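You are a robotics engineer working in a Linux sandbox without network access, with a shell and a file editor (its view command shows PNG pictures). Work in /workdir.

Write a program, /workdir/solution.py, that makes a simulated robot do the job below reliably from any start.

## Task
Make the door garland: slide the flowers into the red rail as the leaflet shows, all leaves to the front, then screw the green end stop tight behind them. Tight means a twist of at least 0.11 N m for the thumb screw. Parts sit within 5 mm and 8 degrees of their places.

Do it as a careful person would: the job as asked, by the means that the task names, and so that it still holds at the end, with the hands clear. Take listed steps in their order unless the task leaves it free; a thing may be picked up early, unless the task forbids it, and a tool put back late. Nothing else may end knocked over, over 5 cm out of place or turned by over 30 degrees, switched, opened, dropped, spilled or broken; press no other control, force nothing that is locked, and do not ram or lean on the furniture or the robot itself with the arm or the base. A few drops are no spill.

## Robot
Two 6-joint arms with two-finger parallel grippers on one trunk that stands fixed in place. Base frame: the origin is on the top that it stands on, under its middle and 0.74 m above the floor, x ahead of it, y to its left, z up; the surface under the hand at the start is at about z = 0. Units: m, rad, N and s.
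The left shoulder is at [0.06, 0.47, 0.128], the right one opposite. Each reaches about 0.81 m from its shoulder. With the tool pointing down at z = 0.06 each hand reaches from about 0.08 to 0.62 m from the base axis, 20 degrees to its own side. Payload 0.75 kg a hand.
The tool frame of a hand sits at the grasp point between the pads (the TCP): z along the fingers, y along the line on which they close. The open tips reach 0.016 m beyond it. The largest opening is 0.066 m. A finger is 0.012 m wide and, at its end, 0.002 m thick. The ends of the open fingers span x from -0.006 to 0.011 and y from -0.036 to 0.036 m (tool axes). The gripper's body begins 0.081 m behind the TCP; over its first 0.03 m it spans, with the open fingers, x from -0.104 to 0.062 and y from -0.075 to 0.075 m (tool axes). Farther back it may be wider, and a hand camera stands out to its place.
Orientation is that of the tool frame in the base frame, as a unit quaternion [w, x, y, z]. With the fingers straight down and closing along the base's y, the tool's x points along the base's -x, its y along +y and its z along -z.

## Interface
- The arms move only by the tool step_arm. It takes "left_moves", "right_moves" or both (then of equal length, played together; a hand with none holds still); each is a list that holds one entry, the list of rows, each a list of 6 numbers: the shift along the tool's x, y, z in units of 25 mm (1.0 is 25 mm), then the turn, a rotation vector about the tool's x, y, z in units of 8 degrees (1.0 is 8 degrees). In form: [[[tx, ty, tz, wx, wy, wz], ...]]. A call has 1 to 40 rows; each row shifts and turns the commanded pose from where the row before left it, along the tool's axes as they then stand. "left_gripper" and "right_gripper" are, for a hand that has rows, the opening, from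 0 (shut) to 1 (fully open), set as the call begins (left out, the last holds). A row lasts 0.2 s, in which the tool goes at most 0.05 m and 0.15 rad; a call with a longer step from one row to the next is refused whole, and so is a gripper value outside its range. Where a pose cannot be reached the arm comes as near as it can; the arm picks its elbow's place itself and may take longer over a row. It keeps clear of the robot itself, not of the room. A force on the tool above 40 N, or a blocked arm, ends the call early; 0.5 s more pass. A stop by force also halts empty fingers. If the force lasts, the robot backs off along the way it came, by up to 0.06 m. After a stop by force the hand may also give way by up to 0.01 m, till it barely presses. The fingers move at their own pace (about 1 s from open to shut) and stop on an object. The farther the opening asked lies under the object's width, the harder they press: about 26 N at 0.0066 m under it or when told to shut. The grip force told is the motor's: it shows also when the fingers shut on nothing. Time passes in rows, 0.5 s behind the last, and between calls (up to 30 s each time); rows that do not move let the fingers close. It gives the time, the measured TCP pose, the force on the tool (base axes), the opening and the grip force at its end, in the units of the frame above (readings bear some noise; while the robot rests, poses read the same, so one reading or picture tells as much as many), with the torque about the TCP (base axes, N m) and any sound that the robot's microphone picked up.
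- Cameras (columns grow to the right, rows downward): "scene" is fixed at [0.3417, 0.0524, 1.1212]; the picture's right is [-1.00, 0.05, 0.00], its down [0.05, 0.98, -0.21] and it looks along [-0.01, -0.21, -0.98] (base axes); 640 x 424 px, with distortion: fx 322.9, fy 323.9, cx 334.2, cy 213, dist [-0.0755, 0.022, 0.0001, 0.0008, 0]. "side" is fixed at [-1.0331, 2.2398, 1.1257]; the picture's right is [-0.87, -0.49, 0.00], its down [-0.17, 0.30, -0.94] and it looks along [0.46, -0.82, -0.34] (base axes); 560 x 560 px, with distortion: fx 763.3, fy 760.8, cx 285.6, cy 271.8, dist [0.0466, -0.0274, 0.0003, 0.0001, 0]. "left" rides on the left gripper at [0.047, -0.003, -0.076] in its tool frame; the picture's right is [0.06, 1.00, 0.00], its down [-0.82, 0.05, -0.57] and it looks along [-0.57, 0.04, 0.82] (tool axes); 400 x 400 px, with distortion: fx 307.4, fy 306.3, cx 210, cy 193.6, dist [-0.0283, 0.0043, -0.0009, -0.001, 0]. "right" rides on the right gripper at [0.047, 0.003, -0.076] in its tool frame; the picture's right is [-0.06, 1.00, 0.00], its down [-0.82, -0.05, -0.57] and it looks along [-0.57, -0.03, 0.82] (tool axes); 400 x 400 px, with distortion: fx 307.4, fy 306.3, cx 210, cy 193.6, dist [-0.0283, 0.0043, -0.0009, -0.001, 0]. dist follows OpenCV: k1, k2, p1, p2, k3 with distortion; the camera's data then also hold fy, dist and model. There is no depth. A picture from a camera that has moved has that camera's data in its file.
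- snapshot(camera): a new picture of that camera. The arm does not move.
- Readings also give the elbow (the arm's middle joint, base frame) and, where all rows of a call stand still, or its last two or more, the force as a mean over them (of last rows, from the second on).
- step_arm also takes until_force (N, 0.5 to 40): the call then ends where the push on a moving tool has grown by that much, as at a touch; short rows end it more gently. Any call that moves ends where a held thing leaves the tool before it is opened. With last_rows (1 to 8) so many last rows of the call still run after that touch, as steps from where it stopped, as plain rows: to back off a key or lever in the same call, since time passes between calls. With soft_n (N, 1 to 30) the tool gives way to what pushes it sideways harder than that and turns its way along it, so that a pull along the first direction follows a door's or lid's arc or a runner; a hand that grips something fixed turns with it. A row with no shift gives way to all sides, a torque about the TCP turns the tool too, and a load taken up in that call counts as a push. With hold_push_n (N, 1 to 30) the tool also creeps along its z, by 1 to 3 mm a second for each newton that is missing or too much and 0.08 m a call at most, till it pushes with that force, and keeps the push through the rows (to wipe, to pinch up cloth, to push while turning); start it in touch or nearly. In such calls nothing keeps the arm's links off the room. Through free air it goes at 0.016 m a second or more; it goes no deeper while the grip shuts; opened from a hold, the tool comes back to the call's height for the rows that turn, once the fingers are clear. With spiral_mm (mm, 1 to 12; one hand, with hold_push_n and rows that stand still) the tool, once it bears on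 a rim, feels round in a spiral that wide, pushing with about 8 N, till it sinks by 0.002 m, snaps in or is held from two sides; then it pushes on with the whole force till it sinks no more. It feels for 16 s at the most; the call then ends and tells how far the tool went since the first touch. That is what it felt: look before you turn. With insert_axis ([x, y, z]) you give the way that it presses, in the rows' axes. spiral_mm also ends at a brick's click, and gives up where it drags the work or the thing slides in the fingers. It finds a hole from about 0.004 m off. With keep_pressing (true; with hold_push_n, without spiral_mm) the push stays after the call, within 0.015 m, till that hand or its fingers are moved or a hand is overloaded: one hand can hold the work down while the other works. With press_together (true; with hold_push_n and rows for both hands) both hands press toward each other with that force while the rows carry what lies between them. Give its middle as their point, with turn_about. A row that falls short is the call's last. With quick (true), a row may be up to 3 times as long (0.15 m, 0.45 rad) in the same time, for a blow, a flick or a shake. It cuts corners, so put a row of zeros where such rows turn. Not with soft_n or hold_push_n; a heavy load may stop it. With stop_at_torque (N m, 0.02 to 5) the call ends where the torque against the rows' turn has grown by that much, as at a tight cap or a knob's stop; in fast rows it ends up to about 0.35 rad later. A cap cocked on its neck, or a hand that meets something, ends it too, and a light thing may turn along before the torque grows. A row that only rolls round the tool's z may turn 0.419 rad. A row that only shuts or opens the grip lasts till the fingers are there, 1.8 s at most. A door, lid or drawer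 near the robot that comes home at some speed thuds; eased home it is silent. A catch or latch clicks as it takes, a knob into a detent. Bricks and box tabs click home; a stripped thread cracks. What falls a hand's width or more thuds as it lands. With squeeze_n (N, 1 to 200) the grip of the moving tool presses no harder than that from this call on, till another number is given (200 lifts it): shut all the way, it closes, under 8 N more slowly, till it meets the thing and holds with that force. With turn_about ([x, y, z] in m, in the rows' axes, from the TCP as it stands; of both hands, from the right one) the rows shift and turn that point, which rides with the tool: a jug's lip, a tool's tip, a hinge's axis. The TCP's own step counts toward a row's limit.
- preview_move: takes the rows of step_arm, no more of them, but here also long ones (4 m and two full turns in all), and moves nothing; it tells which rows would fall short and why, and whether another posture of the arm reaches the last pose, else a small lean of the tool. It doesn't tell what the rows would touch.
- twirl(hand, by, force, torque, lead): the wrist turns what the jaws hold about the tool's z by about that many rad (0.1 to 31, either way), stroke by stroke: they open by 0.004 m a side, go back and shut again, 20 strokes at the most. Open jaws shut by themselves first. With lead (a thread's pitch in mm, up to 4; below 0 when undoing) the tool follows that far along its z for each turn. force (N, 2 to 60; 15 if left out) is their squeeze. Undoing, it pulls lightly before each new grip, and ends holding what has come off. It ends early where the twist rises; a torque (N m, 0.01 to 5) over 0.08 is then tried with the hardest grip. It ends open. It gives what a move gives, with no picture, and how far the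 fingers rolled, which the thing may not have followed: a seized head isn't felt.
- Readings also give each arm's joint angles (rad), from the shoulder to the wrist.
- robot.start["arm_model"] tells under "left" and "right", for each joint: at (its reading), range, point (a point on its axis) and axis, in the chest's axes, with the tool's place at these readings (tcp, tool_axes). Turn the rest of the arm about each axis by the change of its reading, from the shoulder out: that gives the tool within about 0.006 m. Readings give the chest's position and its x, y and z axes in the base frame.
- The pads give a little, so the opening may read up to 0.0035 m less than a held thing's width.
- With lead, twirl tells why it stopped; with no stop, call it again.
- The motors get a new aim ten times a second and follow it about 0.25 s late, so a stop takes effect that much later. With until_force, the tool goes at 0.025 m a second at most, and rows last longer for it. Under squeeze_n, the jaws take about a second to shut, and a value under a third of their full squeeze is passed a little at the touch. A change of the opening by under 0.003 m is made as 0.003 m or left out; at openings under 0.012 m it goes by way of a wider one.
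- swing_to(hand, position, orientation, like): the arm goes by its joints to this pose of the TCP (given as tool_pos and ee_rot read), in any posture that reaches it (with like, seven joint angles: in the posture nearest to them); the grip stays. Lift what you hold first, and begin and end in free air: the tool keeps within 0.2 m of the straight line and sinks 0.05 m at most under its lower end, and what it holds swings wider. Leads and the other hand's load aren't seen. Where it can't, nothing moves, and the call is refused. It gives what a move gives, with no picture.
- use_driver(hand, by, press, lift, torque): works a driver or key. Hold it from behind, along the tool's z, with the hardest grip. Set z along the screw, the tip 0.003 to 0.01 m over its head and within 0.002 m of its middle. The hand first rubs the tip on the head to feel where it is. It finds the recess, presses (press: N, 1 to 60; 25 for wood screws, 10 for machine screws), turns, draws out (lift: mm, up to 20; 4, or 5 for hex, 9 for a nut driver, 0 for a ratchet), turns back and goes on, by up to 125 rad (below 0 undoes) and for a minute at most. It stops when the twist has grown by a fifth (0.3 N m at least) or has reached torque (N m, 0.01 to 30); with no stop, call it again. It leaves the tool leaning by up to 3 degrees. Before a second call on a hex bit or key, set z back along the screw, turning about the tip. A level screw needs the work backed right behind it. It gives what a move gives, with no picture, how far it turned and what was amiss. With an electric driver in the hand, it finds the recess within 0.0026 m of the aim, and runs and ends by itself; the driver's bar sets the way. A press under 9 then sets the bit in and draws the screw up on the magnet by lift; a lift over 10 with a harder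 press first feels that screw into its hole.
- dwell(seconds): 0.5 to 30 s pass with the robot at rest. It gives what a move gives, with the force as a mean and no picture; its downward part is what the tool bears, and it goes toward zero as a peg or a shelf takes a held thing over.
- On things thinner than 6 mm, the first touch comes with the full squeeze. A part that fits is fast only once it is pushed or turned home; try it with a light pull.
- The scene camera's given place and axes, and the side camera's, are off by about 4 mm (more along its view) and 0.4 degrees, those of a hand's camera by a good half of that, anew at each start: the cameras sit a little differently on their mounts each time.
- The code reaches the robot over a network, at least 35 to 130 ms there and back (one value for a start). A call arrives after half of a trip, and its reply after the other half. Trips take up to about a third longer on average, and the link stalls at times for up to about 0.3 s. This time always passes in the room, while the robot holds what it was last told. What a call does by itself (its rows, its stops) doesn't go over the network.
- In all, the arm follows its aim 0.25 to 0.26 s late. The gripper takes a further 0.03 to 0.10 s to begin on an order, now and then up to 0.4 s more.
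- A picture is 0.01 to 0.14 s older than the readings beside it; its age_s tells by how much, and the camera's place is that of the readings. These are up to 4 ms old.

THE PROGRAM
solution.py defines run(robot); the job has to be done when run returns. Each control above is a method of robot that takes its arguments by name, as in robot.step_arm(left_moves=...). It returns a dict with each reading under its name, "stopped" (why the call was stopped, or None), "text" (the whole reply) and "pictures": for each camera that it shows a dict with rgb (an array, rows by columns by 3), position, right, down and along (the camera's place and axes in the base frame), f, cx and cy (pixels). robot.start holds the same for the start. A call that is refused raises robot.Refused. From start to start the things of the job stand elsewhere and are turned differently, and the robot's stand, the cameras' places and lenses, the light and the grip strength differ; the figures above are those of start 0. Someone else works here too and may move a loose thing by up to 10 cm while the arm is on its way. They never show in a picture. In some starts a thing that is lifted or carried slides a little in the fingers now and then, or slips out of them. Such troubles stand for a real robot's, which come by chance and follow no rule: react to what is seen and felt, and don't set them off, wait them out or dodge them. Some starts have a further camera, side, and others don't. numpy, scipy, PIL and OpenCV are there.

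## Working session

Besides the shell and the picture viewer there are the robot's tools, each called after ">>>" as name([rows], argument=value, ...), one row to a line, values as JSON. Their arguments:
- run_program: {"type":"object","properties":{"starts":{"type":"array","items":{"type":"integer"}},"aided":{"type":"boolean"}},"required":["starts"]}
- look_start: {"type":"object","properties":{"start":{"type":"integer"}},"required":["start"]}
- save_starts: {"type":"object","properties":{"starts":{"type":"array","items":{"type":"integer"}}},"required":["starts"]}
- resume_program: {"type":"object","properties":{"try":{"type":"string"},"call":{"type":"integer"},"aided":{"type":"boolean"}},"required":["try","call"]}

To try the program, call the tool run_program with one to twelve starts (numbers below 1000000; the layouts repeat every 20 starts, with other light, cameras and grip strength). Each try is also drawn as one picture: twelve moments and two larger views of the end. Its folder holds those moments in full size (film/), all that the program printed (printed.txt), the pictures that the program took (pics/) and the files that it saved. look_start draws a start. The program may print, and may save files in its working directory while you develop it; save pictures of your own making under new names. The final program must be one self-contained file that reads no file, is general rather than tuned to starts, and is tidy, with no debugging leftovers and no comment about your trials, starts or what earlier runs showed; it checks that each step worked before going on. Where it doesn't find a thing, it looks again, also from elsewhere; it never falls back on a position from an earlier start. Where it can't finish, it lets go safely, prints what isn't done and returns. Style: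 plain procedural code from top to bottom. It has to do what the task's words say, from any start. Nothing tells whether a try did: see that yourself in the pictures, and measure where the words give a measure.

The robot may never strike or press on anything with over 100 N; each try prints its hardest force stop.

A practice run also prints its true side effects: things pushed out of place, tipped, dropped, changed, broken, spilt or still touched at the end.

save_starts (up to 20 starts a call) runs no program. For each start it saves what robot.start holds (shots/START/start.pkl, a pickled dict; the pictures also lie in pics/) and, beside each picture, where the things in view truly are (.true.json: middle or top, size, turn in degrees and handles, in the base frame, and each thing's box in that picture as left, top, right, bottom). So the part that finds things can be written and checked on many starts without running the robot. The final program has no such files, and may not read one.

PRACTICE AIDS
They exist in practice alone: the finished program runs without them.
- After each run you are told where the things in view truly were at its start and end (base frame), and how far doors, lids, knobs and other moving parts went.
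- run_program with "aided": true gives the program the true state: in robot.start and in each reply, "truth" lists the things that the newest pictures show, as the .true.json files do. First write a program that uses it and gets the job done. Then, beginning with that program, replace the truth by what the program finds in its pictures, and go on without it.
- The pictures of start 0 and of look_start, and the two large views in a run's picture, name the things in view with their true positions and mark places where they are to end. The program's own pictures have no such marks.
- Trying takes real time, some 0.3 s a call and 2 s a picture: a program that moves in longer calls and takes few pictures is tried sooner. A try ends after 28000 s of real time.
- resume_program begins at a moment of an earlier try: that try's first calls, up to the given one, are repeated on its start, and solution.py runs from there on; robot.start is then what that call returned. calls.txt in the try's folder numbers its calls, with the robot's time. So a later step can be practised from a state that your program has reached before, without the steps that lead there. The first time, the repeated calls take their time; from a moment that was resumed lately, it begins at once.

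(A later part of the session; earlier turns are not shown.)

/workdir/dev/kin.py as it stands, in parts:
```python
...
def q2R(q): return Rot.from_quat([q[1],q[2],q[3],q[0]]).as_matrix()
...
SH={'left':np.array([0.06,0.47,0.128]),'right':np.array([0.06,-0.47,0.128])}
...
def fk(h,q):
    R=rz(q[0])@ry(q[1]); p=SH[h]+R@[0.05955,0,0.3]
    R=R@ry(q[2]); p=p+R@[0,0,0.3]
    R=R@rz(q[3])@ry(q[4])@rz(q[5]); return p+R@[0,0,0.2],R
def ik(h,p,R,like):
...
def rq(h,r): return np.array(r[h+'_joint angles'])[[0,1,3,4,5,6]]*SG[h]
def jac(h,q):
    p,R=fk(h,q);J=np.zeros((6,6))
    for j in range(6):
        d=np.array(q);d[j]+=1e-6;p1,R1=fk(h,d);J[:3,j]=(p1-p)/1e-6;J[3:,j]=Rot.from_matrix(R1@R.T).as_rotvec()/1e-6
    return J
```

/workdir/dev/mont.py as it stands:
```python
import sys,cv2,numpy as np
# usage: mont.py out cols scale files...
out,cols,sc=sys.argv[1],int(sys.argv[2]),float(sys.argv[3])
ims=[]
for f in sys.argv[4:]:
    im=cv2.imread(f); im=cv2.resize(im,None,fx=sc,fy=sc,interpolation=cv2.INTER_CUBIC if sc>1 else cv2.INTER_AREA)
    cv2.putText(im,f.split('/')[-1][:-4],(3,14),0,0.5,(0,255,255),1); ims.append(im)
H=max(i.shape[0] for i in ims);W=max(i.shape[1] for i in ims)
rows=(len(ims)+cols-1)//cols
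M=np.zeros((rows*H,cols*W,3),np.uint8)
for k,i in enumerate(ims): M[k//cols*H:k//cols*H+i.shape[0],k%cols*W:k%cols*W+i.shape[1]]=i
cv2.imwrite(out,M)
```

>>> run_program(starts=[8,11,17,4], aided=true)

```text
start 8: the program ran to its end; ended at 183 s after 198 calls; force stops 0; side effects: none; picture: runs/004_start8/film.png
truly, at the start (base frame, m): marigold slider middle [0.185, -0.198, 0.017], turned 178.0 degrees; jasmine slider middle [0.432, 0.265, 0.028], turned -32.0 degrees; marigold slider middle [0.422, 0.042, 0.029], turned -90.0 degrees; jasmine slider middle [0.255, -0.203, 0.028], turned -1.0 degrees; rose slider middle [0.422, 0.182, 0.029], turned -90.0 degrees; jasmine slider middle [0.235, -0.103, 0.028], turned -178.0 degrees; marigold slider middle [0.39, -0.307, 0.029], turned 165.0 degrees; jasmine slider middle [0.545, 0.273, 0.016], turned 151.0 degrees; marigold slider middle [0.445, -0.155, 0.029], turned 168.0 degrees; end stop middle [0.263, -0.298, 0.02], turned -82.0 degrees; thumb screw middle [0.333, -0.308, 0.04], turned 90.0 degrees; garland rail middle [0.324, 0.012, 0.019], turned -90.0 degrees; door garland board middle [0.353, -0.028, 0.017], turned -90.0 degrees; door garland leaflet middle [0.623, 0.0, 0.133], turned -90.0 degrees
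truly, at the end (base frame, m): marigold slider middle [0.185, -0.198, 0.017], turned 178.0 degrees; jasmine slider middle [0.432, 0.265, 0.028], turned -32.0 degrees; marigold slider middle [0.422, 0.042, 0.029], turned -90.0 degrees; jasmine slider middle [0.255, -0.203, 0.028], turned -1.0 degrees; rose slider middle [0.422, 0.182, 0.029], turned -90.0 degrees; jasmine slider middle [0.235, -0.103, 0.028], turned -178.0 degrees; marigold slider middle [0.39, -0.307, 0.029], turned 165.0 degrees; jasmine slider middle [0.545, 0.273, 0.016], turned 151.0 degrees; marigold slider middle [0.445, -0.155, 0.029], turned 168.0 degrees; end stop middle [0.263, -0.298, 0.02], turned -82.0 degrees; thumb screw middle [0.333, -0.308, 0.04], turned 90.0 degrees; garland rail middle [0.324, 0.012, 0.019], turned -90.0 degrees; door garland board middle [0.353, -0.028, 0.017], turned -90.0 degrees; door garland leaflet middle [0.623, 0.0, 0.133], turned -90.0 degrees
time_s: 2.5
left_tool_pos: [0.2517, 0.3482, 0.2463]
left_ee_rot: [-0.008, -0.001, 1.0, 0.007]
left_contact_force: [7.3, -6.8, 6.4]
left_wrist_torque: [0.2, 0.32, 0.04]
left_gripper_width: 0.0659
left_finger_force: 0.1
left_joint angles: [0.569, -0.421, 0.0, 1.925, -0.003, 1.658, 0.569]
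left_elbow: [0.003, 0.5068, 0.4261]
right_tool_pos: [0.3543, -0.3209, 0.2242]
right_ee_rot: [-0.005, 0.0, 1.0, -0.002]
right_contact_force: [4.6, 3.9, 2.7]
right_wrist_torque: [-0.22, 0.27, 0.0]
right_gripper_width: 0.0659
right_finger_force: 0.1
right_joint angles: [0.468, -0.091, 0.0, 1.689, 0.002, 1.555, 0.468]
right_elbow: [0.089, -0.4551, 0.4319]
chest position: [0.0, -0.0001, 0.128]
chest axes: [[1.0, 0.0, 0.0], [0.0, 1.0, 0.0], [0.0, 0.0, 1.0]]
time_s: 3.6
left_tool_pos: [0.251, 0.3486, 0.2458]
left_ee_rot: [-0.008, -0.001, 1.0, 0.007]
left_contact_force: [8.0, -6.7, 7.1]
left_wrist_torque: [0.21, 0.31, 0.02]
left_gripper_width: 0.0659
left_finger_force: 0.0
left_joint angles: [0.569, -0.422, 0.0, 1.929, -0.003, 1.658, 0.569]
left_elbow: [0.0021, 0.5069, 0.4259]
right_tool_pos: [0.2545, -0.2975, 0.2438]
right_ee_rot: [-0.008, 0.002, 1.0, -0.006]
right_contact_force: [9.9, 7.8, 5.8]
right_wrist_torque: [0.26, -0.18, 0.02]
right_gripper_width: 0.0659
right_finger_force: 0.0
right_joint angles: [0.724, -0.312, 0.0, 1.845, 0.002, 1.63, 0.726]
right_elbow: [0.0329, -0.494, 0.4318]
chest position: [0.0, -0.0001, 0.128]
chest axes: [[1.0, 0.0, 0.0], [0.0, 1.0, 0.0], [0.0, 0.0, 1.0]]
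right hand would fall short: row 2 (row 2: the arm is stretched; short by 0.453 m and 0.0 rad; no clear posture reaches the last pose from here)

start 11: the program ran to its end; ended at 185 s after 198 calls; force stops 0; side effects: none; picture: runs/004_start11/film.png
truly, at the start (base frame, m): marigold slider middle [0.53, -0.383, 0.017], turned -16.0 degrees; jasmine slider middle [0.424, 0.254, 0.028], turned -17.0 degrees; marigold slider middle [0.535, 0.257, 0.017], turned 118.0 degrees; jasmine slider middle [0.226, -0.127, 0.028], turned 38.0 degrees; rose slider middle [0.422, 0.182, 0.029], turned -90.0 degrees; jasmine slider middle [0.407, 0.034, 0.028], turned -15.0 degrees; marigold slider middle [0.181, -0.287, 0.017], turned -18.0 degrees; jasmine slider middle [0.378, 0.124, 0.028], turned -76.0 degrees; marigold slider middle [0.422, -0.098, 0.029], turned -90.0 degrees; end stop middle [0.245, -0.282, 0.02], turned 85.0 degrees; thumb screw middle [0.351, -0.29, 0.025], turned -79.0 degrees; garland rail middle [0.324, 0.012, 0.019], turned -90.0 degrees; door garland board middle [0.353, -0.028, 0.017], turned -90.0 degrees; door garland leaflet middle [0.62, -0.05, 0.133], turned -90.0 degrees; silk kerchief middle [0.363, 0.459, 0.026], its own corners [[0.255, 0.44, 0.064], [0.275, 0.555, 0.0], [0.503, 0.421, 0.001], [0.413, 0.335, 0.036]], 27% lying open
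truly, at the end (base frame, m): marigold slider middle [0.53, -0.383, 0.017], turned -16.0 degrees; jasmine slider middle [0.424, 0.254, 0.028], turned -17.0 degrees; marigold slider middle [0.535, 0.257, 0.017], turned 118.0 degrees; jasmine slider middle [0.226, -0.127, 0.028], turned 38.0 degrees; rose slider middle [0.422, 0.182, 0.029], turned -90.0 degrees; jasmine slider middle [0.407, 0.034, 0.028], turned -15.0 degrees; marigold slider middle [0.181, -0.287, 0.017], turned -18.0 degrees; jasmine slider middle [0.418, 0.087, 0.028], turned -77.0 degrees; marigold slider middle [0.422, -0.098, 0.029], turned -90.0 degrees; end stop middle [0.245, -0.282, 0.02], turned 84.0 degrees; thumb screw middle [0.351, -0.29, 0.025], turned -23.0 degrees; garland rail middle [0.324, 0.012, 0.019], turned -90.0 degrees; door garland leaflet middle [0.62, -0.05, 0.133], turned -90.0 degrees; door garland board middle [0.353, -0.028, 0.017], turned -90.0 degrees
time_s: 2.1
left_tool_pos: [0.2521, 0.3482, 0.2459]
left_ee_rot: [-0.01, 0.0, 1.0, 0.006]
left_contact_force: [10.0, -7.1, 8.2]
left_wrist_torque: [0.2, 0.27, 0.0]
left_gripper_width: 0.0659
left_finger_force: 0.0
left_joint angles: [0.565, -0.419, 0.0, 1.925, 0.0, 1.658, 0.564]
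left_elbow: [0.003, 0.5061, 0.4259]
right_tool_pos: [0.3477, -0.2795, 0.2233]
right_ee_rot: [-0.005, 0.0, 1.0, -0.003]
right_contact_force: [-0.1, 1.2, -1.3]
right_wrist_torque: [-0.02, -0.14, -0.04]
right_gripper_width: 0.0659
right_finger_force: 0.0
right_joint angles: [0.585, -0.038, 0.0, 1.632, 0.002, 1.56, 0.583]
right_elbow: [0.1, -0.444, 0.4299]
chest position: [0.0002, 0.0, 0.1279]
chest axes: [[1.0, 0.0, 0.0], [0.0, 1.0, 0.0], [0.0, 0.0, 1.0]]
time_s: 3.3
left_tool_pos: [0.252, 0.3485, 0.2456]
left_ee_rot: [-0.01, 0.0, 1.0, 0.006]
left_contact_force: [9.7, -7.2, 7.8]
left_wrist_torque: [0.16, 0.24, 0.03]
left_gripper_width: 0.0659
left_finger_force: 0.0
left_joint angles: [0.565, -0.419, 0.0, 1.927, 0.0, 1.656, 0.564]
left_elbow: [0.003, 0.5061, 0.4259]
right_tool_pos: [0.2545, -0.2975, 0.2443]
right_ee_rot: [-0.005, 0.0, 1.0, -0.003]
right_contact_force: [10.4, 9.0, 5.7]
right_wrist_torque: [0.17, -0.29, 0.02]
right_gripper_width: 0.0659
right_finger_force: 0.0
right_joint angles: [0.724, -0.318, 0.0, 1.847, 0.002, 1.625, 0.723]
right_elbow: [0.0318, -0.4949, 0.4319]
chest position: [0.0002, 0.0, 0.1279]
chest axes: [[1.0, 0.0, 0.0], [0.0, 1.0, 0.0], [0.0, 0.0, 1.0]]
right hand would fall short: row 2 (row 2: the arm is stretched; short by 0.454 m and 0.0 rad; no clear posture reaches the last pose from here)

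start 17: the program ran to its end; ended at 185 s after 198 calls; force stops 1, the hardest at 40 N; side effects: none; picture: runs/004_start17/film.png
truly, at the start (base frame, m): marigold slider middle [0.177, -0.138, 0.029], turned -11.0 degrees; jasmine slider middle [0.416, 0.211, 0.028], turned -109.0 degrees; marigold slider middle [0.385, 0.047, 0.029], turned 99.0 degrees; jasmine slider middle [0.278, -0.389, 0.016], turned 105.0 degrees; rose slider middle [0.342, 0.184, 0.029], turned 9.0 degrees; jasmine slider middle [0.325, -0.253, 0.028], turned 77.0 degrees; marigold slider middle [0.463, -0.323, 0.018], turned -78.0 degrees; jasmine slider middle [0.405, -0.179, 0.028], turned -149.0 degrees; marigold slider middle [0.384, -0.099, 0.029], turned 111.0 degrees; end stop middle [0.202, -0.31, 0.02], turned 148.0 degrees; thumb screw middle [0.283, -0.308, 0.04], turned 90.0 degrees; garland rail middle [0.274, 0.012, 0.019], turned -90.0 degrees; door garland board middle [0.303, -0.028, 0.017], turned -90.0 degrees; door garland leaflet middle [0.562, -0.025, 0.133], turned -86.0 degrees; silk kerchief middle [0.312, 0.459, 0.026], its own corners [[0.204, 0.44, 0.064], [0.225, 0.555, 0.0], [0.452, 0.421, 0.001], [0.363, 0.335, 0.036]], 27% lying open
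truly, at the end (base frame, m): marigold slider middle [0.177, -0.138, 0.029], turned -11.0 degrees; jasmine slider middle [0.416, 0.211, 0.028], turned -109.0 degrees; marigold slider middle [0.385, 0.047, 0.029], turned 99.0 degrees; jasmine slider middle [0.278, -0.389, 0.016], turned 105.0 degrees; rose slider middle [0.342, 0.184, 0.029], turned 9.0 degrees; jasmine slider middle [0.325, -0.253, 0.028], turned 77.0 degrees; marigold slider middle [0.463, -0.323, 0.018], turned -78.0 degrees; jasmine slider middle [0.405, -0.179, 0.028], turned -149.0 degrees; marigold slider middle [0.384, -0.099, 0.029], turned 111.0 degrees; end stop middle [0.202, -0.31, 0.02], turned 148.0 degrees; thumb screw middle [0.283, -0.308, 0.04], turned 90.0 degrees; door garland leaflet middle [0.562, -0.025, 0.133], turned -86.0 degrees; door garland board middle [0.303, -0.028, 0.017], turned -90.0 degrees; garland rail middle [0.274, 0.012, 0.019], turned -90.0 degrees
time_s: 2.2
left_tool_pos: [0.2524, 0.3478, 0.2456]
left_ee_rot: [-0.009, 0.0, 1.0, 0.005]
left_contact_force: [9.8, -5.7, 4.9]
left_wrist_torque: [-0.06, 0.01, 0.0]
left_gripper_width: 0.066
left_finger_force: 0.1
left_joint angles: [0.565, -0.417, 0.0, 1.925, 0.0, 1.656, 0.565]
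left_elbow: [0.0029, 0.5062, 0.426]
right_tool_pos: [0.3943, -0.2524, 0.223]
right_ee_rot: [-0.005, -0.001, 1.0, -0.004]
right_contact_force: [-0.4, -1.8, 0.9]
right_wrist_torque: [0.08, 0.06, 0.01]
right_gripper_width: 0.066
right_finger_force: 0.1
right_joint angles: [0.578, 0.143, 0.0, 1.408, 0.0, 1.606, 0.574]
right_elbow: [0.145, -0.4151, 0.417]
chest position: [0.0, 0.0, 0.1279]
chest axes: [[1.0, 0.0, 0.0], [0.0, 1.0, 0.0], [0.0, 0.0, 1.0]]
time_s: 3.5
left_tool_pos: [0.2522, 0.3479, 0.2453]
left_ee_rot: [-0.01, 0.0, 1.0, 0.006]
left_contact_force: [9.4, -6.0, 5.7]
left_wrist_torque: [-0.11, 0.02, 0.03]
left_gripper_width: 0.066
left_finger_force: 0.1
left_joint angles: [0.565, -0.417, 0.0, 1.927, 0.0, 1.656, 0.565]
left_elbow: [0.0029, 0.5062, 0.426]
right_tool_pos: [0.2544, -0.297, 0.2446]
right_ee_rot: [-0.006, 0.0, 1.0, -0.006]
right_contact_force: [9.6, 6.9, 5.1]
right_wrist_torque: [0.26, -0.26, 0.0]
right_gripper_width: 0.066
right_finger_force: 0.0
right_joint angles: [0.728, -0.314, 0.0, 1.843, 0.0, 1.63, 0.726]
right_elbow: [0.033, -0.4939, 0.4319]
chest position: [0.0, 0.0, 0.1279]
chest axes: [[1.0, 0.0, 0.0], [0.0, 1.0, 0.0], [0.0, 0.0, 1.0]]
right hand would fall short: row 2 (row 2: the arm is stretched; short by 0.455 m and 0.0 rad; no clear posture reaches the last pose from here)
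pre stopped in row 1 (left hand): the force on the tool passed its limit at 40 N (the readings are from after the stop); the commanded pose is now the measured one

start 4: the program ran to its end; ended at 174 s after 198 calls; force stops 0; side effects: none; picture: runs/004_start4/film.png
truly, at the start (base frame, m): marigold slider middle [0.454, -0.039, 0.029], turned 16.0 degrees; jasmine slider middle [0.443, 0.289, 0.028], turned -32.0 degrees; marigold slider middle [0.398, 0.086, 0.029], turned 171.0 degrees; jasmine slider middle [0.508, -0.324, 0.014], turned 48.0 degrees; rose slider middle [0.43, 0.189, 0.029], turned -80.0 degrees; jasmine slider middle [0.247, -0.029, 0.028], turned 153.0 degrees; marigold slider middle [0.422, -0.238, 0.029], turned -90.0 degrees; jasmine slider middle [0.531, 0.315, 0.016], turned 6.0 degrees; marigold slider middle [0.222, -0.16, 0.029], turned -4.0 degrees; end stop middle [0.286, -0.286, 0.02], turned -100.0 degrees; thumb screw middle [0.333, -0.308, 0.04], turned 90.0 degrees; garland rail middle [0.324, 0.012, 0.019], turned -90.0 degrees; door garland board middle [0.353, -0.028, 0.017], turned -90.0 degrees; door garland leaflet middle [0.621, -0.045, 0.133], turned -93.0 degrees; silk kerchief middle [0.363, 0.459, 0.026], its own corners [[0.255, 0.44, 0.064], [0.275, 0.555, 0.0], [0.503, 0.421, 0.001], [0.413, 0.335, 0.036]], 27% lying open
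truly, at the end (base frame, m): marigold slider middle [0.454, -0.039, 0.029], turned 16.0 degrees; jasmine slider middle [0.443, 0.289, 0.028], turned -32.0 degrees; marigold slider middle [0.398, 0.086, 0.029], turned 171.0 degrees; jasmine slider middle [0.508, -0.324, 0.014], turned 48.0 degrees; rose slider middle [0.43, 0.189, 0.029], turned -80.0 degrees; jasmine slider middle [0.247, -0.029, 0.028], turned 153.0 degrees; marigold slider middle [0.422, -0.238, 0.029], turned -90.0 degrees; jasmine slider middle [0.531, 0.315, 0.016], turned 6.0 degrees; marigold slider middle [0.222, -0.16, 0.029], turned -4.0 degrees; end stop middle [0.286, -0.286, 0.02], turned -100.0 degrees; thumb screw middle [0.333, -0.308, 0.04], turned 90.0 degrees; garland rail middle [0.324, 0.012, 0.019], turned -90.0 degrees; door garland leaflet middle [0.621, -0.045, 0.133], turned -93.0 degrees; door garland board middle [0.353, -0.028, 0.017], turned -90.0 degrees
time_s: 1.9
left_tool_pos: [0.2514, 0.3479, 0.2469]
left_ee_rot: [-0.007, 0.0, 1.0, 0.005]
left_contact_force: [7.7, -6.4, 7.6]
left_wrist_torque: [0.18, 0.32, 0.04]
left_gripper_width: 0.0659
left_finger_force: 0.1
left_joint angles: [0.569, -0.422, 0.0, 1.925, -0.002, 1.658, 0.569]
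left_elbow: [0.0019, 0.507, 0.4257]
right_tool_pos: [0.3143, -0.1643, 0.2234]
right_ee_rot: [-0.003, -0.001, 1.0, -0.004]
right_contact_force: [0.7, 0.7, -0.3]
right_wrist_torque: [-0.07, -0.04, 0.01]
right_gripper_width: 0.0659
right_finger_force: 0.0
right_joint angles: [0.876, 0.138, 0.0, 1.414, 0.0, 1.602, 0.874]
right_elbow: [0.1238, -0.3929, 0.4171]
chest position: [0.0001, 0.0002, 0.128]
chest axes: [[1.0, 0.0, 0.0], [0.0, 1.0, 0.0], [0.0, 0.0, 1.0]]
time_s: 3.3
left_tool_pos: [0.251, 0.3481, 0.2464]
left_ee_rot: [-0.007, 0.0, 1.0, 0.006]
left_contact_force: [7.5, -6.1, 7.5]
left_wrist_torque: [0.2, 0.33, 0.02]
left_gripper_width: 0.0659
left_finger_force: 0.0
left_joint angles: [0.569, -0.422, 0.0, 1.927, -0.002, 1.656, 0.567]
left_elbow: [0.0019, 0.507, 0.4257]
right_tool_pos: [0.2526, -0.2962, 0.2443]
right_ee_rot: [-0.006, 0.001, 1.0, -0.005]
right_contact_force: [7.3, 8.8, 3.8]
right_wrist_torque: [0.28, -0.31, -0.05]
right_gripper_width: 0.0659
right_finger_force: 0.1
right_joint angles: [0.733, -0.318, 0.0, 1.848, 0.002, 1.628, 0.735]
right_elbow: [0.032, -0.495, 0.4321]
chest position: [0.0001, 0.0002, 0.128]
chest axes: [[1.0, 0.0, 0.0], [0.0, 1.0, 0.0], [0.0, 0.0, 1.0]]
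right hand would fall short: row 2 (row 2: the arm is stretched; short by 0.455 m and 0.0 rad; no clear posture reaches the last pose from here)
```

```bash
cd /workdir; tail -n 28 runs/004_start8/printed.txt | cut -c1-300
```

```text
right_contact_force: [4.6, 3.9, 2.7]
right_wrist_torque: [-0.22, 0.27, 0.0]
right_gripper_width: 0.0659
right_finger_force: 0.1
right_joint angles: [0.468, -0.091, 0.0, 1.689, 0.002, 1.555, 0.468]
right_elbow: [0.089, -0.4551, 0.4319]
chest position: [0.0, -0.0001, 0.128]
chest axes: [[1.0, 0.0, 0.0], [0.0, 1.0, 0.0], [0.0, 0.0, 1.0]]
time_s: 3.6
left_tool_pos: [0.251, 0.3486, 0.2458]
left_ee_rot: [-0.008, -0.001, 1.0, 0.007]
left_contact_force: [8.0, -6.7, 7.1]
left_wrist_torque: [0.21, 0.31, 0.02]
left_gripper_width: 0.0659
left_finger_force: 0.0
left_joint angles: [0.569, -0.422, 0.0, 1.929, -0.003, 1.658, 0.569]
left_elbow: [0.0021, 0.5069, 0.4259]
right_tool_pos: [0.2545, -0.2975, 0.2438]
right_ee_rot: [-0.008, 0.002, 1.0, -0.006]
right_contact_force: [9.9, 7.8, 5.8]
right_wrist_torque: [0.26, -0.18, 0.02]
right_gripper_width: 0.0659
right_finger_force: 0.0
right_joint angles: [0.724, -0.312, 0.0, 1.845, 0.002, 1.63, 0.726]
right_elbow: [0.0329, -0.494, 0.4318]
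chest position: [0.0, -0.0001, 0.128]
chest axes: [[1.0, 0.0, 0.0], [0.0, 1.0, 0.0], [0.0, 0.0, 1.0]]
right hand would fall short: row 2 (row 2: the arm is stretched; short by 0.453 m and 0.0 rad; no clear posture reaches the last pose from here)
```

```bash
cd /workdir
python3 - <<'E'
import sys;sys.path.insert(0,'dev')
from kin import *
import pickle
for s in (8,11,17,4):
  L=[e for e in pickle.load(open(f'runs/004_start{s}/log.pkl','rb')) if 'snap' not in e]
  for h in ('right','left'):
    E={1:[],-1:[]};Q=[]
    for e in L:
        if e['r']['stopped'] and h=='left': print('STOP',e['p'],e['r']['left_tool_pos'],e['r']['left_ee_rot']); break
        if e['h']!=h or not e['tag'].startswith('at'): continue
        r=e['r'];q0=rq(h,r);q=ik(h,np.array(r[h+'_tool_pos']),q2R(r[h+'_ee_rot']),q0); c=ik(h,e['p'],e['R'],q0)
        E[int(e['tag'][2:])].append((c-q)*1000);Q.append(c)
    n=len(E[-1]);a=np.array(E[1][:n]);b=np.array(E[-1]);Q=np.array(Q[::2][:n])
    half=(a-b)/2*[1,1,-1,1,1,1];mid=(a+b)/2
    print(s,h,'half',half.mean(0).round(1),half.std(0).round(1),'mid',mid.mean(0).round(1),mid.std(0).round(1))
    if s==8 and h=='right':
        for i in range(n):
            p,R=fk(h,Q[i]);w=p-.2*R[:,2]-SH[h];print(np.round(np.hypot(w[0],w[1]),3),Q[i].round(2),half[i].round(1),mid[i].round(1))
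E
python3 dev/mont.py v/m.png 8 0.6 $(ls runs/004_start11/pics/*t.png | grep -v 000_ | awk 'NR%2==0')
```

```text
8 right half [ 1.  13.7  8.   4.1  4.7 -0.6] [ 4.9  9.4 11.3  7.4 10.2  7.4] mid [  32.9  -40.3   47.3  -16.1   30.7 -174.5] [ 120.9   63.5  109.4   50.6  212.8 1187.9]
0.289 [ 0.71 -0.23  1.76  0.03  1.79  0.19] [ 0.2 16.8  8.3  3.   4.5  1.2] [  2.5 -13.5  -7.2   0.5   2.1   2.6]
0.41 [0.72 0.18 1.48 0.23 1.75 0.73] [ 2.5 20.9  7.4  2.5  0.4  2.1] [  2.2 -15.8 -16.6   1.8   5.7   1.7]
0.38 [ 0.46  0.07  1.58  0.    1.49 -0.76] [ 6.7 20.4  9.8 -1.   4.3  8.2] [ -2.  -16.5  -6.    0.8  -4.7  -2.6]
0.533 [ 0.79  0.72  0.61 -0.1   2.15 -0.3 ] [ 6.3 19.7 -3.1  2.4 -0.6  1.8] [  2.5 -31.    7.4   0.6  -7.7   4.3]
0.484 [1.05 0.45 1.02 0.   1.67 1.05] [ 3.3 23.8 11.6 -1.3  6.6  3.2] [ -2.4 -21.6 -12.    1.1   3.2  -4.3]
0.403 [1.16 0.15 1.47 0.   1.52 1.51] [ 0.9 19.3  6.2  3.3  3.1  0.6] [  1.6 -20.4  -9.7   3.4   3.2   0.8]
0.236 [ 0.94 -0.37  2.21  0.    1.3   0.41] [ 3.3 13.1  5.5  1.2  1.8  3.9] [ 0.1 -9.7 -7.7  1.1  1.1  1.1]
0.294 [ 0.62 -0.14  2.1   0.    1.18 -0.95] [ 0.4 16.8  9.2  3.4  4.   0.5] [ -3.6 -14.5  -5.3   5.2  -2.8  -4.2]
0.389 [ 0.84  0.15  1.74  0.    1.25 -0.73] [ 2.7 18.5 10.4  0.9  7.9  1. ] [  2.8 -31.3  10.4   2.6  -7.2   0.5]
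0.518 [1.03 0.6  1.05 0.17 1.45 1.8 ] [ 2.  23.1  7.6  3.4  2.8  2.8] [ -2.2 -39.7  14.5   0.5 -11.7  -0.5]
0.502 [0.83 0.54 1.15 0.   1.45 2.4 ] [ 3.9 17.8  1.1 -0.1 -0.6  4. ] [ -3.1 -31.    0.2   1.4  -3.3  -3.3]
0.39 [0.39 0.16 1.74 0.   1.25 4.41] [-15.4  -4.9  18.5  20.1   2.3 -25.5] [-288.7 -214.3  282.4  -21.   -76.2 1373.9]
0.411 [0.85 0.26 1.7  0.   1.18 5.57] [ 2.7 -0.8 43.6 26.2 42.4 -6.9] [ 202.2  -43.9  136.8  -34.3  -74.  2513.6]
0.435 [0.79 0.33 1.6  0.13 1.34 0.76] [ -4.1   7.7 -10.5   1.7  -1.6  -5.1] [  176.7     4.1    53.4    41.2   131.6 -2266.2]
0.411 [ 0.85  0.26  1.7   0.    1.18 -1.76] [-1.  12.7 -0.6  0.5 -4.1 -3.8] [  225.6  -185.9   351.7   -69.4  -267.2 -2191.9]
0.457 [0.78 0.4  0.86 0.18 2.38 0.35] [ 1.5 -6.3  2.6 -0.3  1.9  2.9] [  211.9    40.7   -36.   -192.3   799.7 -2217.6]
8 left half [3.2 8.4 4.2 0.1 3.4 3.9] [ 2.7 13.2  7.7  5.3  6.3  3.3] mid [-21.1 -38.8  39.3  22.8  24.  175.7] [ 108.6   71.4  109.9   55.9  204.7 1192.5]
11 right half [ 0.2 13.2  8.3  5.4  4.6  0.1] [ 4.5  8.8 11.6  6.8 10.   5.2] mid [  33.4  -40.5   48.3  -15.1   30.5 -172.5] [ 121.6   63.8  111.5   49.6  209.1 1188.6]
11 left half [ 2.5 10.9  6.3  1.1  3.7  3. ] [ 2.4 16.1  8.5  3.2  5.3  3. ] mid [-15.2 -53.3  54.3  13.9  24.5 178.1] [ 104.3   77.8  122.6   47.7  201.6 1191. ]
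17 right half [ 0.1 12.8  7.4  4.5  3.9 -0.7] [ 4.1  9.  11.9  6.5 10.8  7.1] mid [  33.9  -40.5   46.7  -15.5   32.9 -173.2] [ 122.4   64.9  111.4   49.5  211.  1187.1]
STOP [0.4133 0.1629 0.1859] [0.4131, 0.1508, 0.1733] [-0.159, 0.491, 0.851, 0.094]
17 left half [ 1.6 16.6  7.   2.4  3.1  2.8] [0.4 2.3 0.7 0.3 1.4 1.3] mid [ -0.2 -17.3  -7.    0.1   2.5  -0.1] [1.7 2.9 0.3 1.8 0.8 2.2]
4 right half [ 0.7 13.6  7.1  4.3  4.3  0.3] [ 4.2  9.3 13.4  6.  11.   5.1] mid [  33.9  -39.8   45.7  -16.1   31.8 -172.9] [ 122.3   64.5  110.3   49.7  210.8 1189. ]
4 left half [2.4 9.  5.5 0.6 3.2 3.2] [ 2.6 14.1  8.1  3.   6.2  3. ] mid [-13.6 -53.1  56.9  14.   23.2 177.5] [ 102.7   79.5  126.1   47.5  202.7 1191.5]
```

View /workdir/v/m.png

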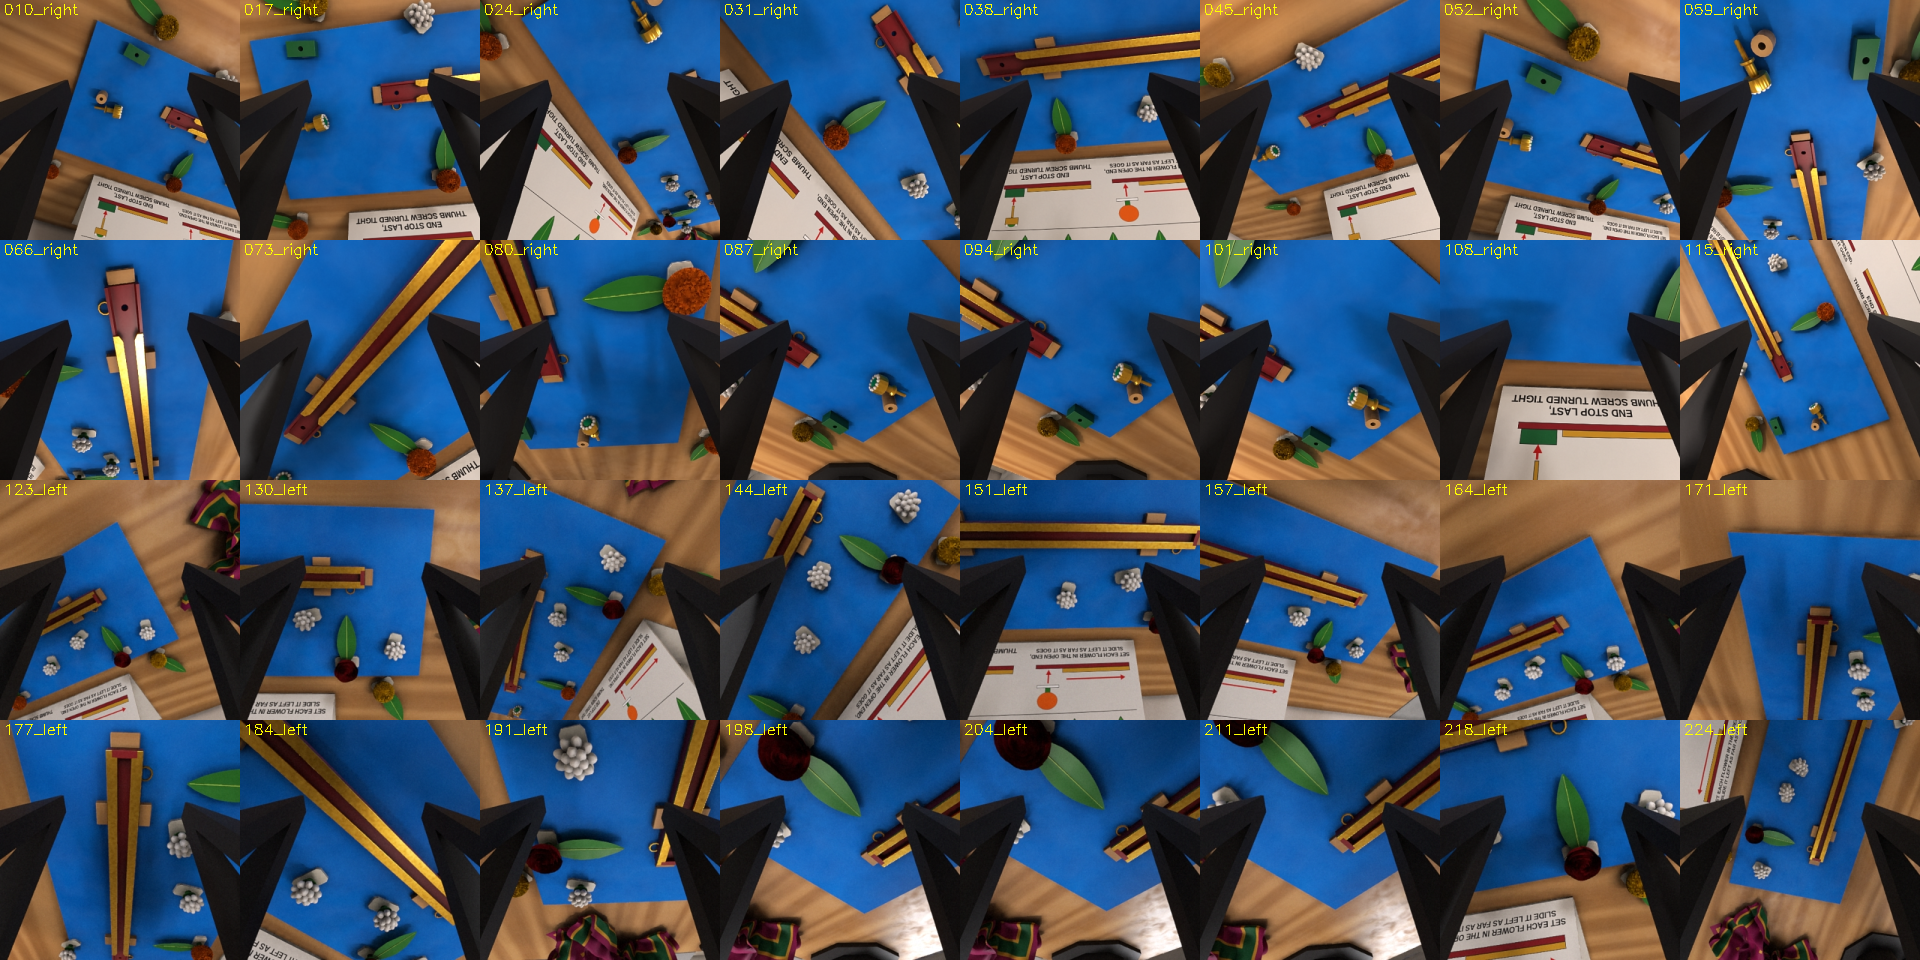

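```bash
cd /workdir; python3 - <<'E'
import sys;sys.path.insert(0,'dev')
from kin import *
import pickle
for s,h in ((8,'right'),(11,'left')):
  L=[e for e in pickle.load(open(f'runs/004_start{s}/log.pkl','rb')) if 'snap' not in e and e['h']==h]
  for e in L[:44]:
        r=e['r'];q0=rq(h,r);q=ik(h,np.array(r[h+'_tool_pos']),q2R(r[h+'_ee_rot']),q0); c=ik(h,e['p'],e['R'],q0)
        p,R=fk(h,q);w=p-.2*R[:,2]-SH[h]
        tau=jac(h,q).T@np.r_[r[h+'_contact_force'],np.array(r[h+'_wrist_torque'])]
        if e['tag']!='pre': print(e['tag'].ljust(5),np.round(np.hypot(w[0],w[1]),2),np.round((c-q)*1000).astype(int),tau.round(1),r[h+'_contact_force'],r[h+'_wrist_torque'])
  print(set(k for e in L for k in e['r'].keys()))
  print([e['r']['text'].split('\n')[0] for e in L[44:50]])
E
```

```text
at1   0.29 [  3   3 -15   3   7   4] [-0.2  0.7  3.9 -0.4  1.3  0. ] [-7.1, -7.4, -9.0] [0.17, -0.36, 0.0]
at-1  0.3 [  2 -30   1  -3  -2   1] [ 0.1  0.2 -4.   0.3 -2.2  0. ] [9.8, 9.7, 6.4] [-0.12, 0.24, -0.04]
at1   0.41 [  5   5 -24   4   6   4] [ 0.4  0.7  4.5 -0.6  2.3 -0.1] [-11.3, -10.7, -5.9] [0.18, -0.35, -0.01]
at-1  0.42 [  0 -37  -9  -1   5   0] [-0.6  0.1 -4.8  0.4 -3.1  0. ] [14.1, 13.0, 3.6] [-0.2, 0.28, 0.06]
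at1   0.38 [  5   4 -16   0   0   6] [ 0.1  1.2  4.5 -0.1  2.3 -0. ] [-11.3, -5.5, -6.0] [-0.02, -0.2, 0.04]
at-1  0.39 [ -9 -37   4   2  -9 -11] [ 0.3 -0.2 -4.6  0.3 -2.9  0. ] [14.2, 8.3, 4.0] [-0.08, 0.36, -0.03]
at1   0.53 [  9 -11  10   3  -8   6] [-0.5  0.5  2.4 -0.1  2.5 -0. ] [-10.3, -11.0, -3.6] [0.05, -0.1, 0.04]
at-1  0.55 [ -4 -51   4  -2  -7   3] [ 0.7 -1.6 -5.8  0.1 -5.6  0. ] [24.4, 25.4, 7.9] [-0.16, 0.28, -0.09]
at1   0.48 [  1   2 -24   0  10  -1] [-0.5  0.8  3.1 -0.3  2.3 -0. ] [-5.1, -11.2, -3.6] [0.06, -0.15, 0.01]
at-1  0.5 [ -6 -45   0   2  -3  -8] [ 0.7 -1.  -5.7  0.4 -4.5  0. ] [10.9, 22.2, 5.4] [-0.29, 0.27, -0.01]
at1   0.4 [  3  -1 -16   7   6   1] [-0.5  1.4  5.  -0.3  2.7 -0. ] [-4.9, -14.4, -6.9] [0.3, -0.19, 0.04]
at-1  0.41 [  1 -40  -3   0   0   0] [ 0.3 -0.3 -4.8  0.3 -3.1  0. ] [6.0, 16.2, 3.9] [-0.26, 0.2, -0.03]
at1   0.23 [  3   3 -13   2   3   5] [-0.1  0.5  3.7 -0.3  1.6 -0.1] [-5.2, -8.5, -4.4] [0.21, -0.27, 0.08]
at-1  0.24 [ -3 -23  -2   0  -1  -3] [ 0.4  0.1 -3.1  0.5 -1.8  0.1] [4.5, 9.6, 1.6] [-0.19, 0.26, -0.07]
at1   0.29 [ -3   2 -14   9   1  -4] [-0.   0.7  3.5 -0.1  1.7 -0.1] [-7.5, -5.7, -2.5] [0.05, -0.18, 0.06]
at-1  0.3 [ -4 -31   4   2  -7  -5] [ 0.2 -0.1 -4.4  0.3 -2.5  0.1] [11.0, 8.9, 0.8] [-0.12, 0.3, -0.07]
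at1   0.39 [  6 -13   0   4   1   2] [-0.1  1.7  5.3 -0.2  2.5 -0. ] [-9.4, -10.8, -4.7] [0.15, -0.3, 0.04]
at-1  0.4 [  0 -50  21   2 -15   0] [ 0.1 -0.1 -4.9  0.2 -3.1  0. ] [11.3, 13.1, 0.2] [-0.21, 0.33, -0.05]
at1   0.52 [  0 -17   7   4  -9   2] [-0.   0.9  3.2 -0.4  2.5 -0. ] [-5.7, -11.4, -1.3] [-0.04, -0.11, 0.04]
at-1  0.53 [ -4 -63  22  -3 -15  -3] [-0.8 -0.8 -5.5  0.2 -4.5  0. ] [12.2, 20.7, 0.6] [-0.2, 0.25, 0.02]
at1   0.5 [  1 -13  -1   1  -4   1] [-0.1  1.2  4.9 -0.2  3.4 -0. ] [-12.4, -13.9, -2.5] [0.17, -0.28, 0.04]
at-1  0.51 [ -7 -49   1   2  -3  -7] [-0.1 -0.8 -6.   0.1 -4.5  0.1] [16.4, 18.1, 0.7] [-0.19, 0.28, -0.06]
{'chest axes', 'left_wrist_torque', 'right_contact_force', 'text', 'left_elbow', 'truth', 'right_joint angles', 'right_elbow', 'left_mean force', 'left_ee_rot', 'right_mean force', 'time_s', 'left_contact_force', 'right_gripper_width', 'right_ee_rot', "right joints allow a turn about the tool's z of", 'pictures', 'left_gripper_width', 'right_tool_pos', 'right_wrist_torque', 'left_tool_pos', 'right_finger_force', 'right hand out of reach, approached as far as the arm can', 'left_joint angles', 'stopped', 'chest position', 'left_finger_force'}
['time_s: 65.0', 'time_s: 65.8', 'time_s: 66.7', 'time_s: 67.9', 'time_s: 68.8', 'time_s: 70.0']
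at1   0.29 [  2   1 -12   1   2   1] [-0.1  0.5  4.2 -0.1  1.7 -0. ] [-9.1, 7.3, -8.7] [-0.29, -0.14, 0.05]
at-1  0.3 [ -1 -32   7  -6  -4  -5] [ 0.3  0.2 -4.4  0.3 -2.4 -0. ] [12.1, -9.0, 7.1] [0.26, 0.15, -0.02]
at1   0.41 [  2   6 -24   1   7  -3] [-1.1  1.   4.8  0.   2.4  0. ] [-13.0, 9.6, -6.7] [-0.26, -0.19, 0.07]
at-1  0.42 [ -5 -35   0  -5  -5  -4] [ 1.2 -0.  -5.   0.1 -3.2  0. ] [15.5, -11.6, 4.0] [0.28, 0.1, -0.12]
at1   0.38 [  5   1 -14   2   1   4] [-0.1  1.4  5.7 -0.2  3.  -0.1] [-14.9, 7.1, -7.5] [-0.24, -0.21, 0.09]
at-1  0.39 [ -2 -38   3   0  -3  -6] [ 0.2 -1.2 -5.8  0.2 -3.3  0. ] [16.3, -7.5, 6.6] [0.21, 0.18, -0.05]
at1   0.53 [  3  -2 -24   1  12   2] [ 0.3  3.1  6.2 -0.2  4.9 -0. ] [-22.8, 22.4, -11.7] [-0.22, -0.22, 0.0]
at-1  0.55 [ -4 -52   4  -3  -2  -2] [-0.2 -0.8 -4.2  0.2 -4.3 -0. ] [18.8, -18.1, 4.8] [0.16, 0.05, -0.01]
at1   0.48 [  3   3 -26  -1   9   1] [-0.   1.3  4.2 -0.1  3.   0. ] [-7.9, 13.9, -5.2] [-0.22, 0.01, 0.0]
at-1  0.5 [ -4 -45  -5  -1   0  -4] [ 0.   0.3 -3.2  0.2 -3.2  0. ] [8.0, -13.7, 0.8] [0.04, -0.16, -0.03]
at1   0.4 [  3  -1 -21   5   8   4] [-0.4  1.8  5.6 -0.3  2.9 -0. ] [-7.3, 14.2, -7.8] [-0.29, -0.01, 0.04]
at-1  0.41 [  0 -37  -3  -3  -1   1] [ 0.8 -0.8 -5.8  0.5 -3.6  0. ] [9.8, -17.4, 5.4] [0.33, 0.03, -0.04]
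at1   0.23 [  6   7 -22   1  10   8] [-0.3  0.8  4.6 -0.4  2.  -0.1] [-8.0, 8.5, -5.8] [-0.31, -0.14, 0.08]
at-1  0.24 [  3 -27   2  -3  -1   6] [ 0.2 -0.4 -4.7  0.4 -2.4  0.1] [9.1, -10.2, 3.7] [0.26, 0.08, -0.11]
at1   0.29 [ -4   0 -21   7  12  -1] [-0.3  1.   4.7 -0.3  2.1 -0.1] [-10.7, 6.1, -4.0] [-0.25, -0.2, 0.07]
at-1  0.3 [ -6 -28  -7  -7   7  -6] [-0.1 -0.3 -5.   0.1 -2.8  0.1] [12.6, -9.0, 1.0] [0.25, 0.16, -0.06]
at1   0.39 [  5  -4 -23   1  13   4] [ 0.1  1.1  5.3 -0.1  2.9 -0.1] [-10.5, 11.9, -3.0] [-0.31, -0.11, 0.06]
at-1  0.4 [ -3 -41   0  -6   2  -1] [ 0.3 -0.3 -5.6  0.3 -3.5  0.1] [13.3, -13.3, 0.4] [0.26, 0.12, -0.09]
at1   0.52 [  4   1 -26   1  13   2] [-1.5  2.1  6.6 -0.1  4.7 -0. ] [-13.9, 20.8, -3.9] [-0.3, -0.09, 0.08]
at-1  0.53 [ -2 -51   3  -2   1  -1] [ 1.3 -1.6 -7.   0.2 -5.5  0.1] [15.5, -24.0, 1.6] [0.27, 0.02, -0.14]
at1   0.5 [  3   2 -27   5  11   3] [-0.   2.   6.2 -0.1  4.  -0. ] [-14.8, 16.1, -4.0] [-0.31, -0.14, 0.05]
at-1  0.51 [ -2 -47   0   0  -3  -3] [ 0.3 -1.2 -6.8  0.2 -5.1  0. ] [18.7, -19.5, 1.1] [0.24, 0.1, -0.01]
{'chest axes', 'left_wrist_torque', 'right_contact_force', 'text', 'left_elbow', 'truth', 'right_joint angles', 'right_elbow', 'left_mean force', 'left_ee_rot', 'right_mean force', 'time_s', 'left_contact_force', 'right_gripper_width', "left joints allow a turn about the tool's z of", 'left hand out of reach, approached as far as the arm can', 'right_ee_rot', 'pictures', 'left_gripper_width', 'right_tool_pos', 'right_wrist_torque', 'left_tool_pos', 'right_finger_force', 'left_joint angles', 'stopped', 'chest position', 'left_finger_force'}
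['time_s: 157.6', 'time_s: 158.4', 'time_s: 159.3', 'time_s: 160.6', 'time_s: 161.5', 'time_s: 162.3']
```

```bash
cd /workdir; python3 - <<'E'
import sys;sys.path.insert(0,'dev')
from kin import *
import pickle
for s,h in ((11,'right'),(8,'left'),(4,'left')):
  L=[e for e in pickle.load(open(f'runs/004_start{s}/log.pkl','rb')) if 'snap' not in e and e['h']==h]
  print(s,h)
  for i in range(11):
        a,b=L[4*i+1],L[4*i+3]
        d=[(np.array(e['r'][h+'_tool_pos'])-e['p'])*1000 for e in (a,b)]
        F=[np.array(e['r'][h+'_mean force']) for e in (a,b)]
        fl=[k for e in L[4*i:4*i+4] for k in e['r'] if 'reach' in k]
        print(a['p'],'mid',((d[0]+d[1])/2).round(1),'half',((d[0]-d[1])/2).round(1),'Fmid',((F[0]+F[1])/2).round(1),fl,[round(L[4*i+k]['r']['time_s']-L[4*i+k-1]['r']['time_s'],1) for k in range(4)])
E
```

```text
11 right
[ 0.25 -0.3   0.25] mid [ 0.5  0.3 -5.3] half [-1.2 -2.5  0.7] Fmid [ 0.7  0.7 -1. ] [] [-89.9, 1.2, 1.1, 1.2]
[ 0.3 -0.2  0.2] mid [-0.   0.4 -9.2] half [-1.  -2.1  4.4] Fmid [ 0.5  0.6 -1.5] [] [1.6, 1.3, 1.0, 1.2]
[ 0.4 -0.3  0.2] mid [-0.1  0.  -9.4] half [-0.9 -2.6  4.8] Fmid [ 1.1  0.6 -1.4] [] [2.8, 1.2, 1.0, 1.2]
[ 0.4  -0.15  0.2 ] mid [  0.8   0.1 -14.6] half [ 0.7 -2.6  8.7] Fmid [ 1.6  2.3 -1.2] [] [1.5, 1.2, 1.0, 1.2]
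[ 0.3  -0.05  0.2 ] mid [  0.8   0.8 -13.7] half [ 0.1 -2.9  7.4] Fmid [ 0.6  1.5 -1.1] [] [2.6, 1.2, 1.0, 1.2]
[ 0.22 -0.1   0.2 ] mid [  0.4  -0.5 -10.6] half [ 0.9 -3.2  5.1] Fmid [ 0.6  1.7 -1.1] [] [1.3, 1.3, 1.0, 1.2]
[ 0.2  -0.28  0.15] mid [-0.3 -1.  -4.6] half [ 0.  -2.8 -0. ] Fmid [ 0.6  0.8 -1.1] [] [2.2, 1.2, 0.9, 1.2]
[ 0.3  -0.3   0.12] mid [-1.6 -1.5 -6. ] half [-0.7 -2.6  1.5] Fmid [ 0.4  0.4 -1.7] [] [2.4, 1.2, 0.9, 1.3]
[ 0.32 -0.18  0.12] mid [-3.  -1.7 -9.9] half [-0.6 -2.   4.8] Fmid [ 0.3  0.4 -1.9] [] [1.5, 1.3, 0.9, 1.2]
[ 0.3  -0.    0.12] mid [ -1.   -2.  -15.1] half [ 1.  -1.4  8.7] Fmid [-0.3  0.3 -1.9] [] [4.2, 1.2, 0.9, 1.2]
[ 0.4  -0.1   0.12] mid [ -1.8  -2.  -13.9] half [ 0.  -0.9  8.1] Fmid [ 1.7  1.7 -1.3] [] [2.0, 1.2, 0.9, 1.2]
8 left
[0.25 0.3  0.25] mid [ 0.9  1.2 -4.8] half [-3.4  0.8  1.2] Fmid [ 0.5 -0.4 -1.2] [] [-88.6, 1.2, 0.9, 1.2]
[0.3 0.2 0.2] mid [ 0.7 -0.1 -8.9] half [-2.6  1.3  2.7] Fmid [-0.4  0.2 -2. ] [] [1.5, 1.2, 0.9, 1.2]
[0.4 0.3 0.2] mid [  0.4   1.4 -10.5] half [-3.1 -1.3  4. ] Fmid [ 0.9 -0.4 -1.1] [] [2.7, 1.2, 0.9, 1.2]
[0.4  0.15 0.2 ] mid [  0.8  -2.3 -13.8] half [-2.  -0.3  6.5] Fmid [ 1.2 -1.  -1.6] [] [1.7, 1.2, 0.9, 1.2]
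[0.3  0.05 0.2 ] mid [  1.    2.7 -14.6] half [-3.  -0.6  6.9] Fmid [ 0.8 -1.5 -1.4] [] [2.3, 1.2, 0.9, 1.2]
[0.22 0.1  0.2 ] mid [-2.2 -0.1 -9.4] half [-2.7  0.2  4.4] Fmid [ 0.6 -1.3 -1.1] [] [1.6, 1.1, 1.2, 1.2]
[0.2  0.28 0.15] mid [-0.5  2.  -4.2] half [-1.9  0.9 -0.4] Fmid [ 0.5 -0.6 -1.2] [] [2.0, 1.2, 1.0, 1.5]
[0.3  0.3  0.12] mid [-2.5  2.4 -6.4] half [-1.8  0.2  1.9] Fmid [ 0.7 -0.4 -1.7] [] [2.5, 1.2, 0.9, 1.2]
[0.32 0.18 0.12] mid [-2.8  2.1 -8.6] half [-1.4  0.3  4.1] Fmid [ 0.5 -0.6 -1.7] [] [1.5, 1.2, 0.9, 1.2]
[0.3  0.   0.12] mid [ -1.1   1.3 -16. ] half [-1.3 -1.3  8.2] Fmid [ 0.7 -1.4 -1.5] [] [4.1, 1.2, 0.9, 1.2]
[0.4  0.1  0.12] mid [ -0.9   2.8 -13.9] half [-1.4  0.2  8. ] Fmid [ 1.4 -1.2 -1.5] [] [1.9, 1.2, 0.9, 1.2]
4 left
[0.25 0.3  0.25] mid [ 0.4 -0.5 -5.3] half [-2.6  0.8  0.5] Fmid [ 0.4 -0.3 -1.1] [] [-83.6, 1.1, 0.9, 1.1]
[0.3 0.2 0.2] mid [ 0.4  0.6 -8.7] half [-2.4  0.2  3.9] Fmid [ 0.8 -0.5 -1.6] [] [1.4, 1.2, 0.8, 1.2]
[0.4 0.3 0.2] mid [ 0.   0.4 -9.1] half [-2.5 -0.   3.6] Fmid [ 0.8 -0.4 -1.2] [] [2.6, 1.2, 0.8, 1.2]
[0.4  0.15 0.2 ] mid [  0.4  -0.9 -13.8] half [-2.6 -0.1  7.2] Fmid [ 1.2 -0.4 -1.6] [] [1.8, 1.1, 0.9, 1.1]
[0.3  0.05 0.2 ] mid [ -0.1  -0.  -13.8] half [-1.9  0.9  6.4] Fmid [ 1.3 -1.9 -1. ] [] [2.3, 1.1, 0.9, 1.1]
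[0.22 0.1  0.2 ] mid [ -0.8   0.2 -10.2] half [-2.5  1.4  3.2] Fmid [ 0.2 -0.6 -1.3] [] [1.4, 1.2, 0.9, 1.2]
[0.2  0.28 0.15] mid [-1.5  1.  -3.9] half [-1.8  0.9  0.1] Fmid [ 0.7 -0.7 -1.2] [] [2.0, 1.2, 0.8, 1.2]
[0.3  0.3  0.12] mid [-1.8  1.7 -6.4] half [-2.3  0.4  1.4] Fmid [ 0.3 -0.2 -1.8] [] [2.2, 1.2, 0.8, 1.1]
[0.32 0.18 0.12] mid [-2.3  2.1 -9.2] half [-2.2  0.3  3.5] Fmid [ 0.4 -0.1 -1.5] [] [1.5, 1.1, 0.8, 1.2]
[0.3  0.   0.12] mid [ -1.9   2.9 -15.9] half [-2.2  0.3  8.4] Fmid [-0.1  0.3 -2. ] [] [4.0, 1.2, 0.8, 1.2]
[0.4  0.1  0.12] mid [ -2.    1.7 -14.8] half [-1.8 -0.3  7.2] Fmid [ 0.6 -0.4 -1.7] [] [1.8, 1.1, 0.9, 1.1]
```

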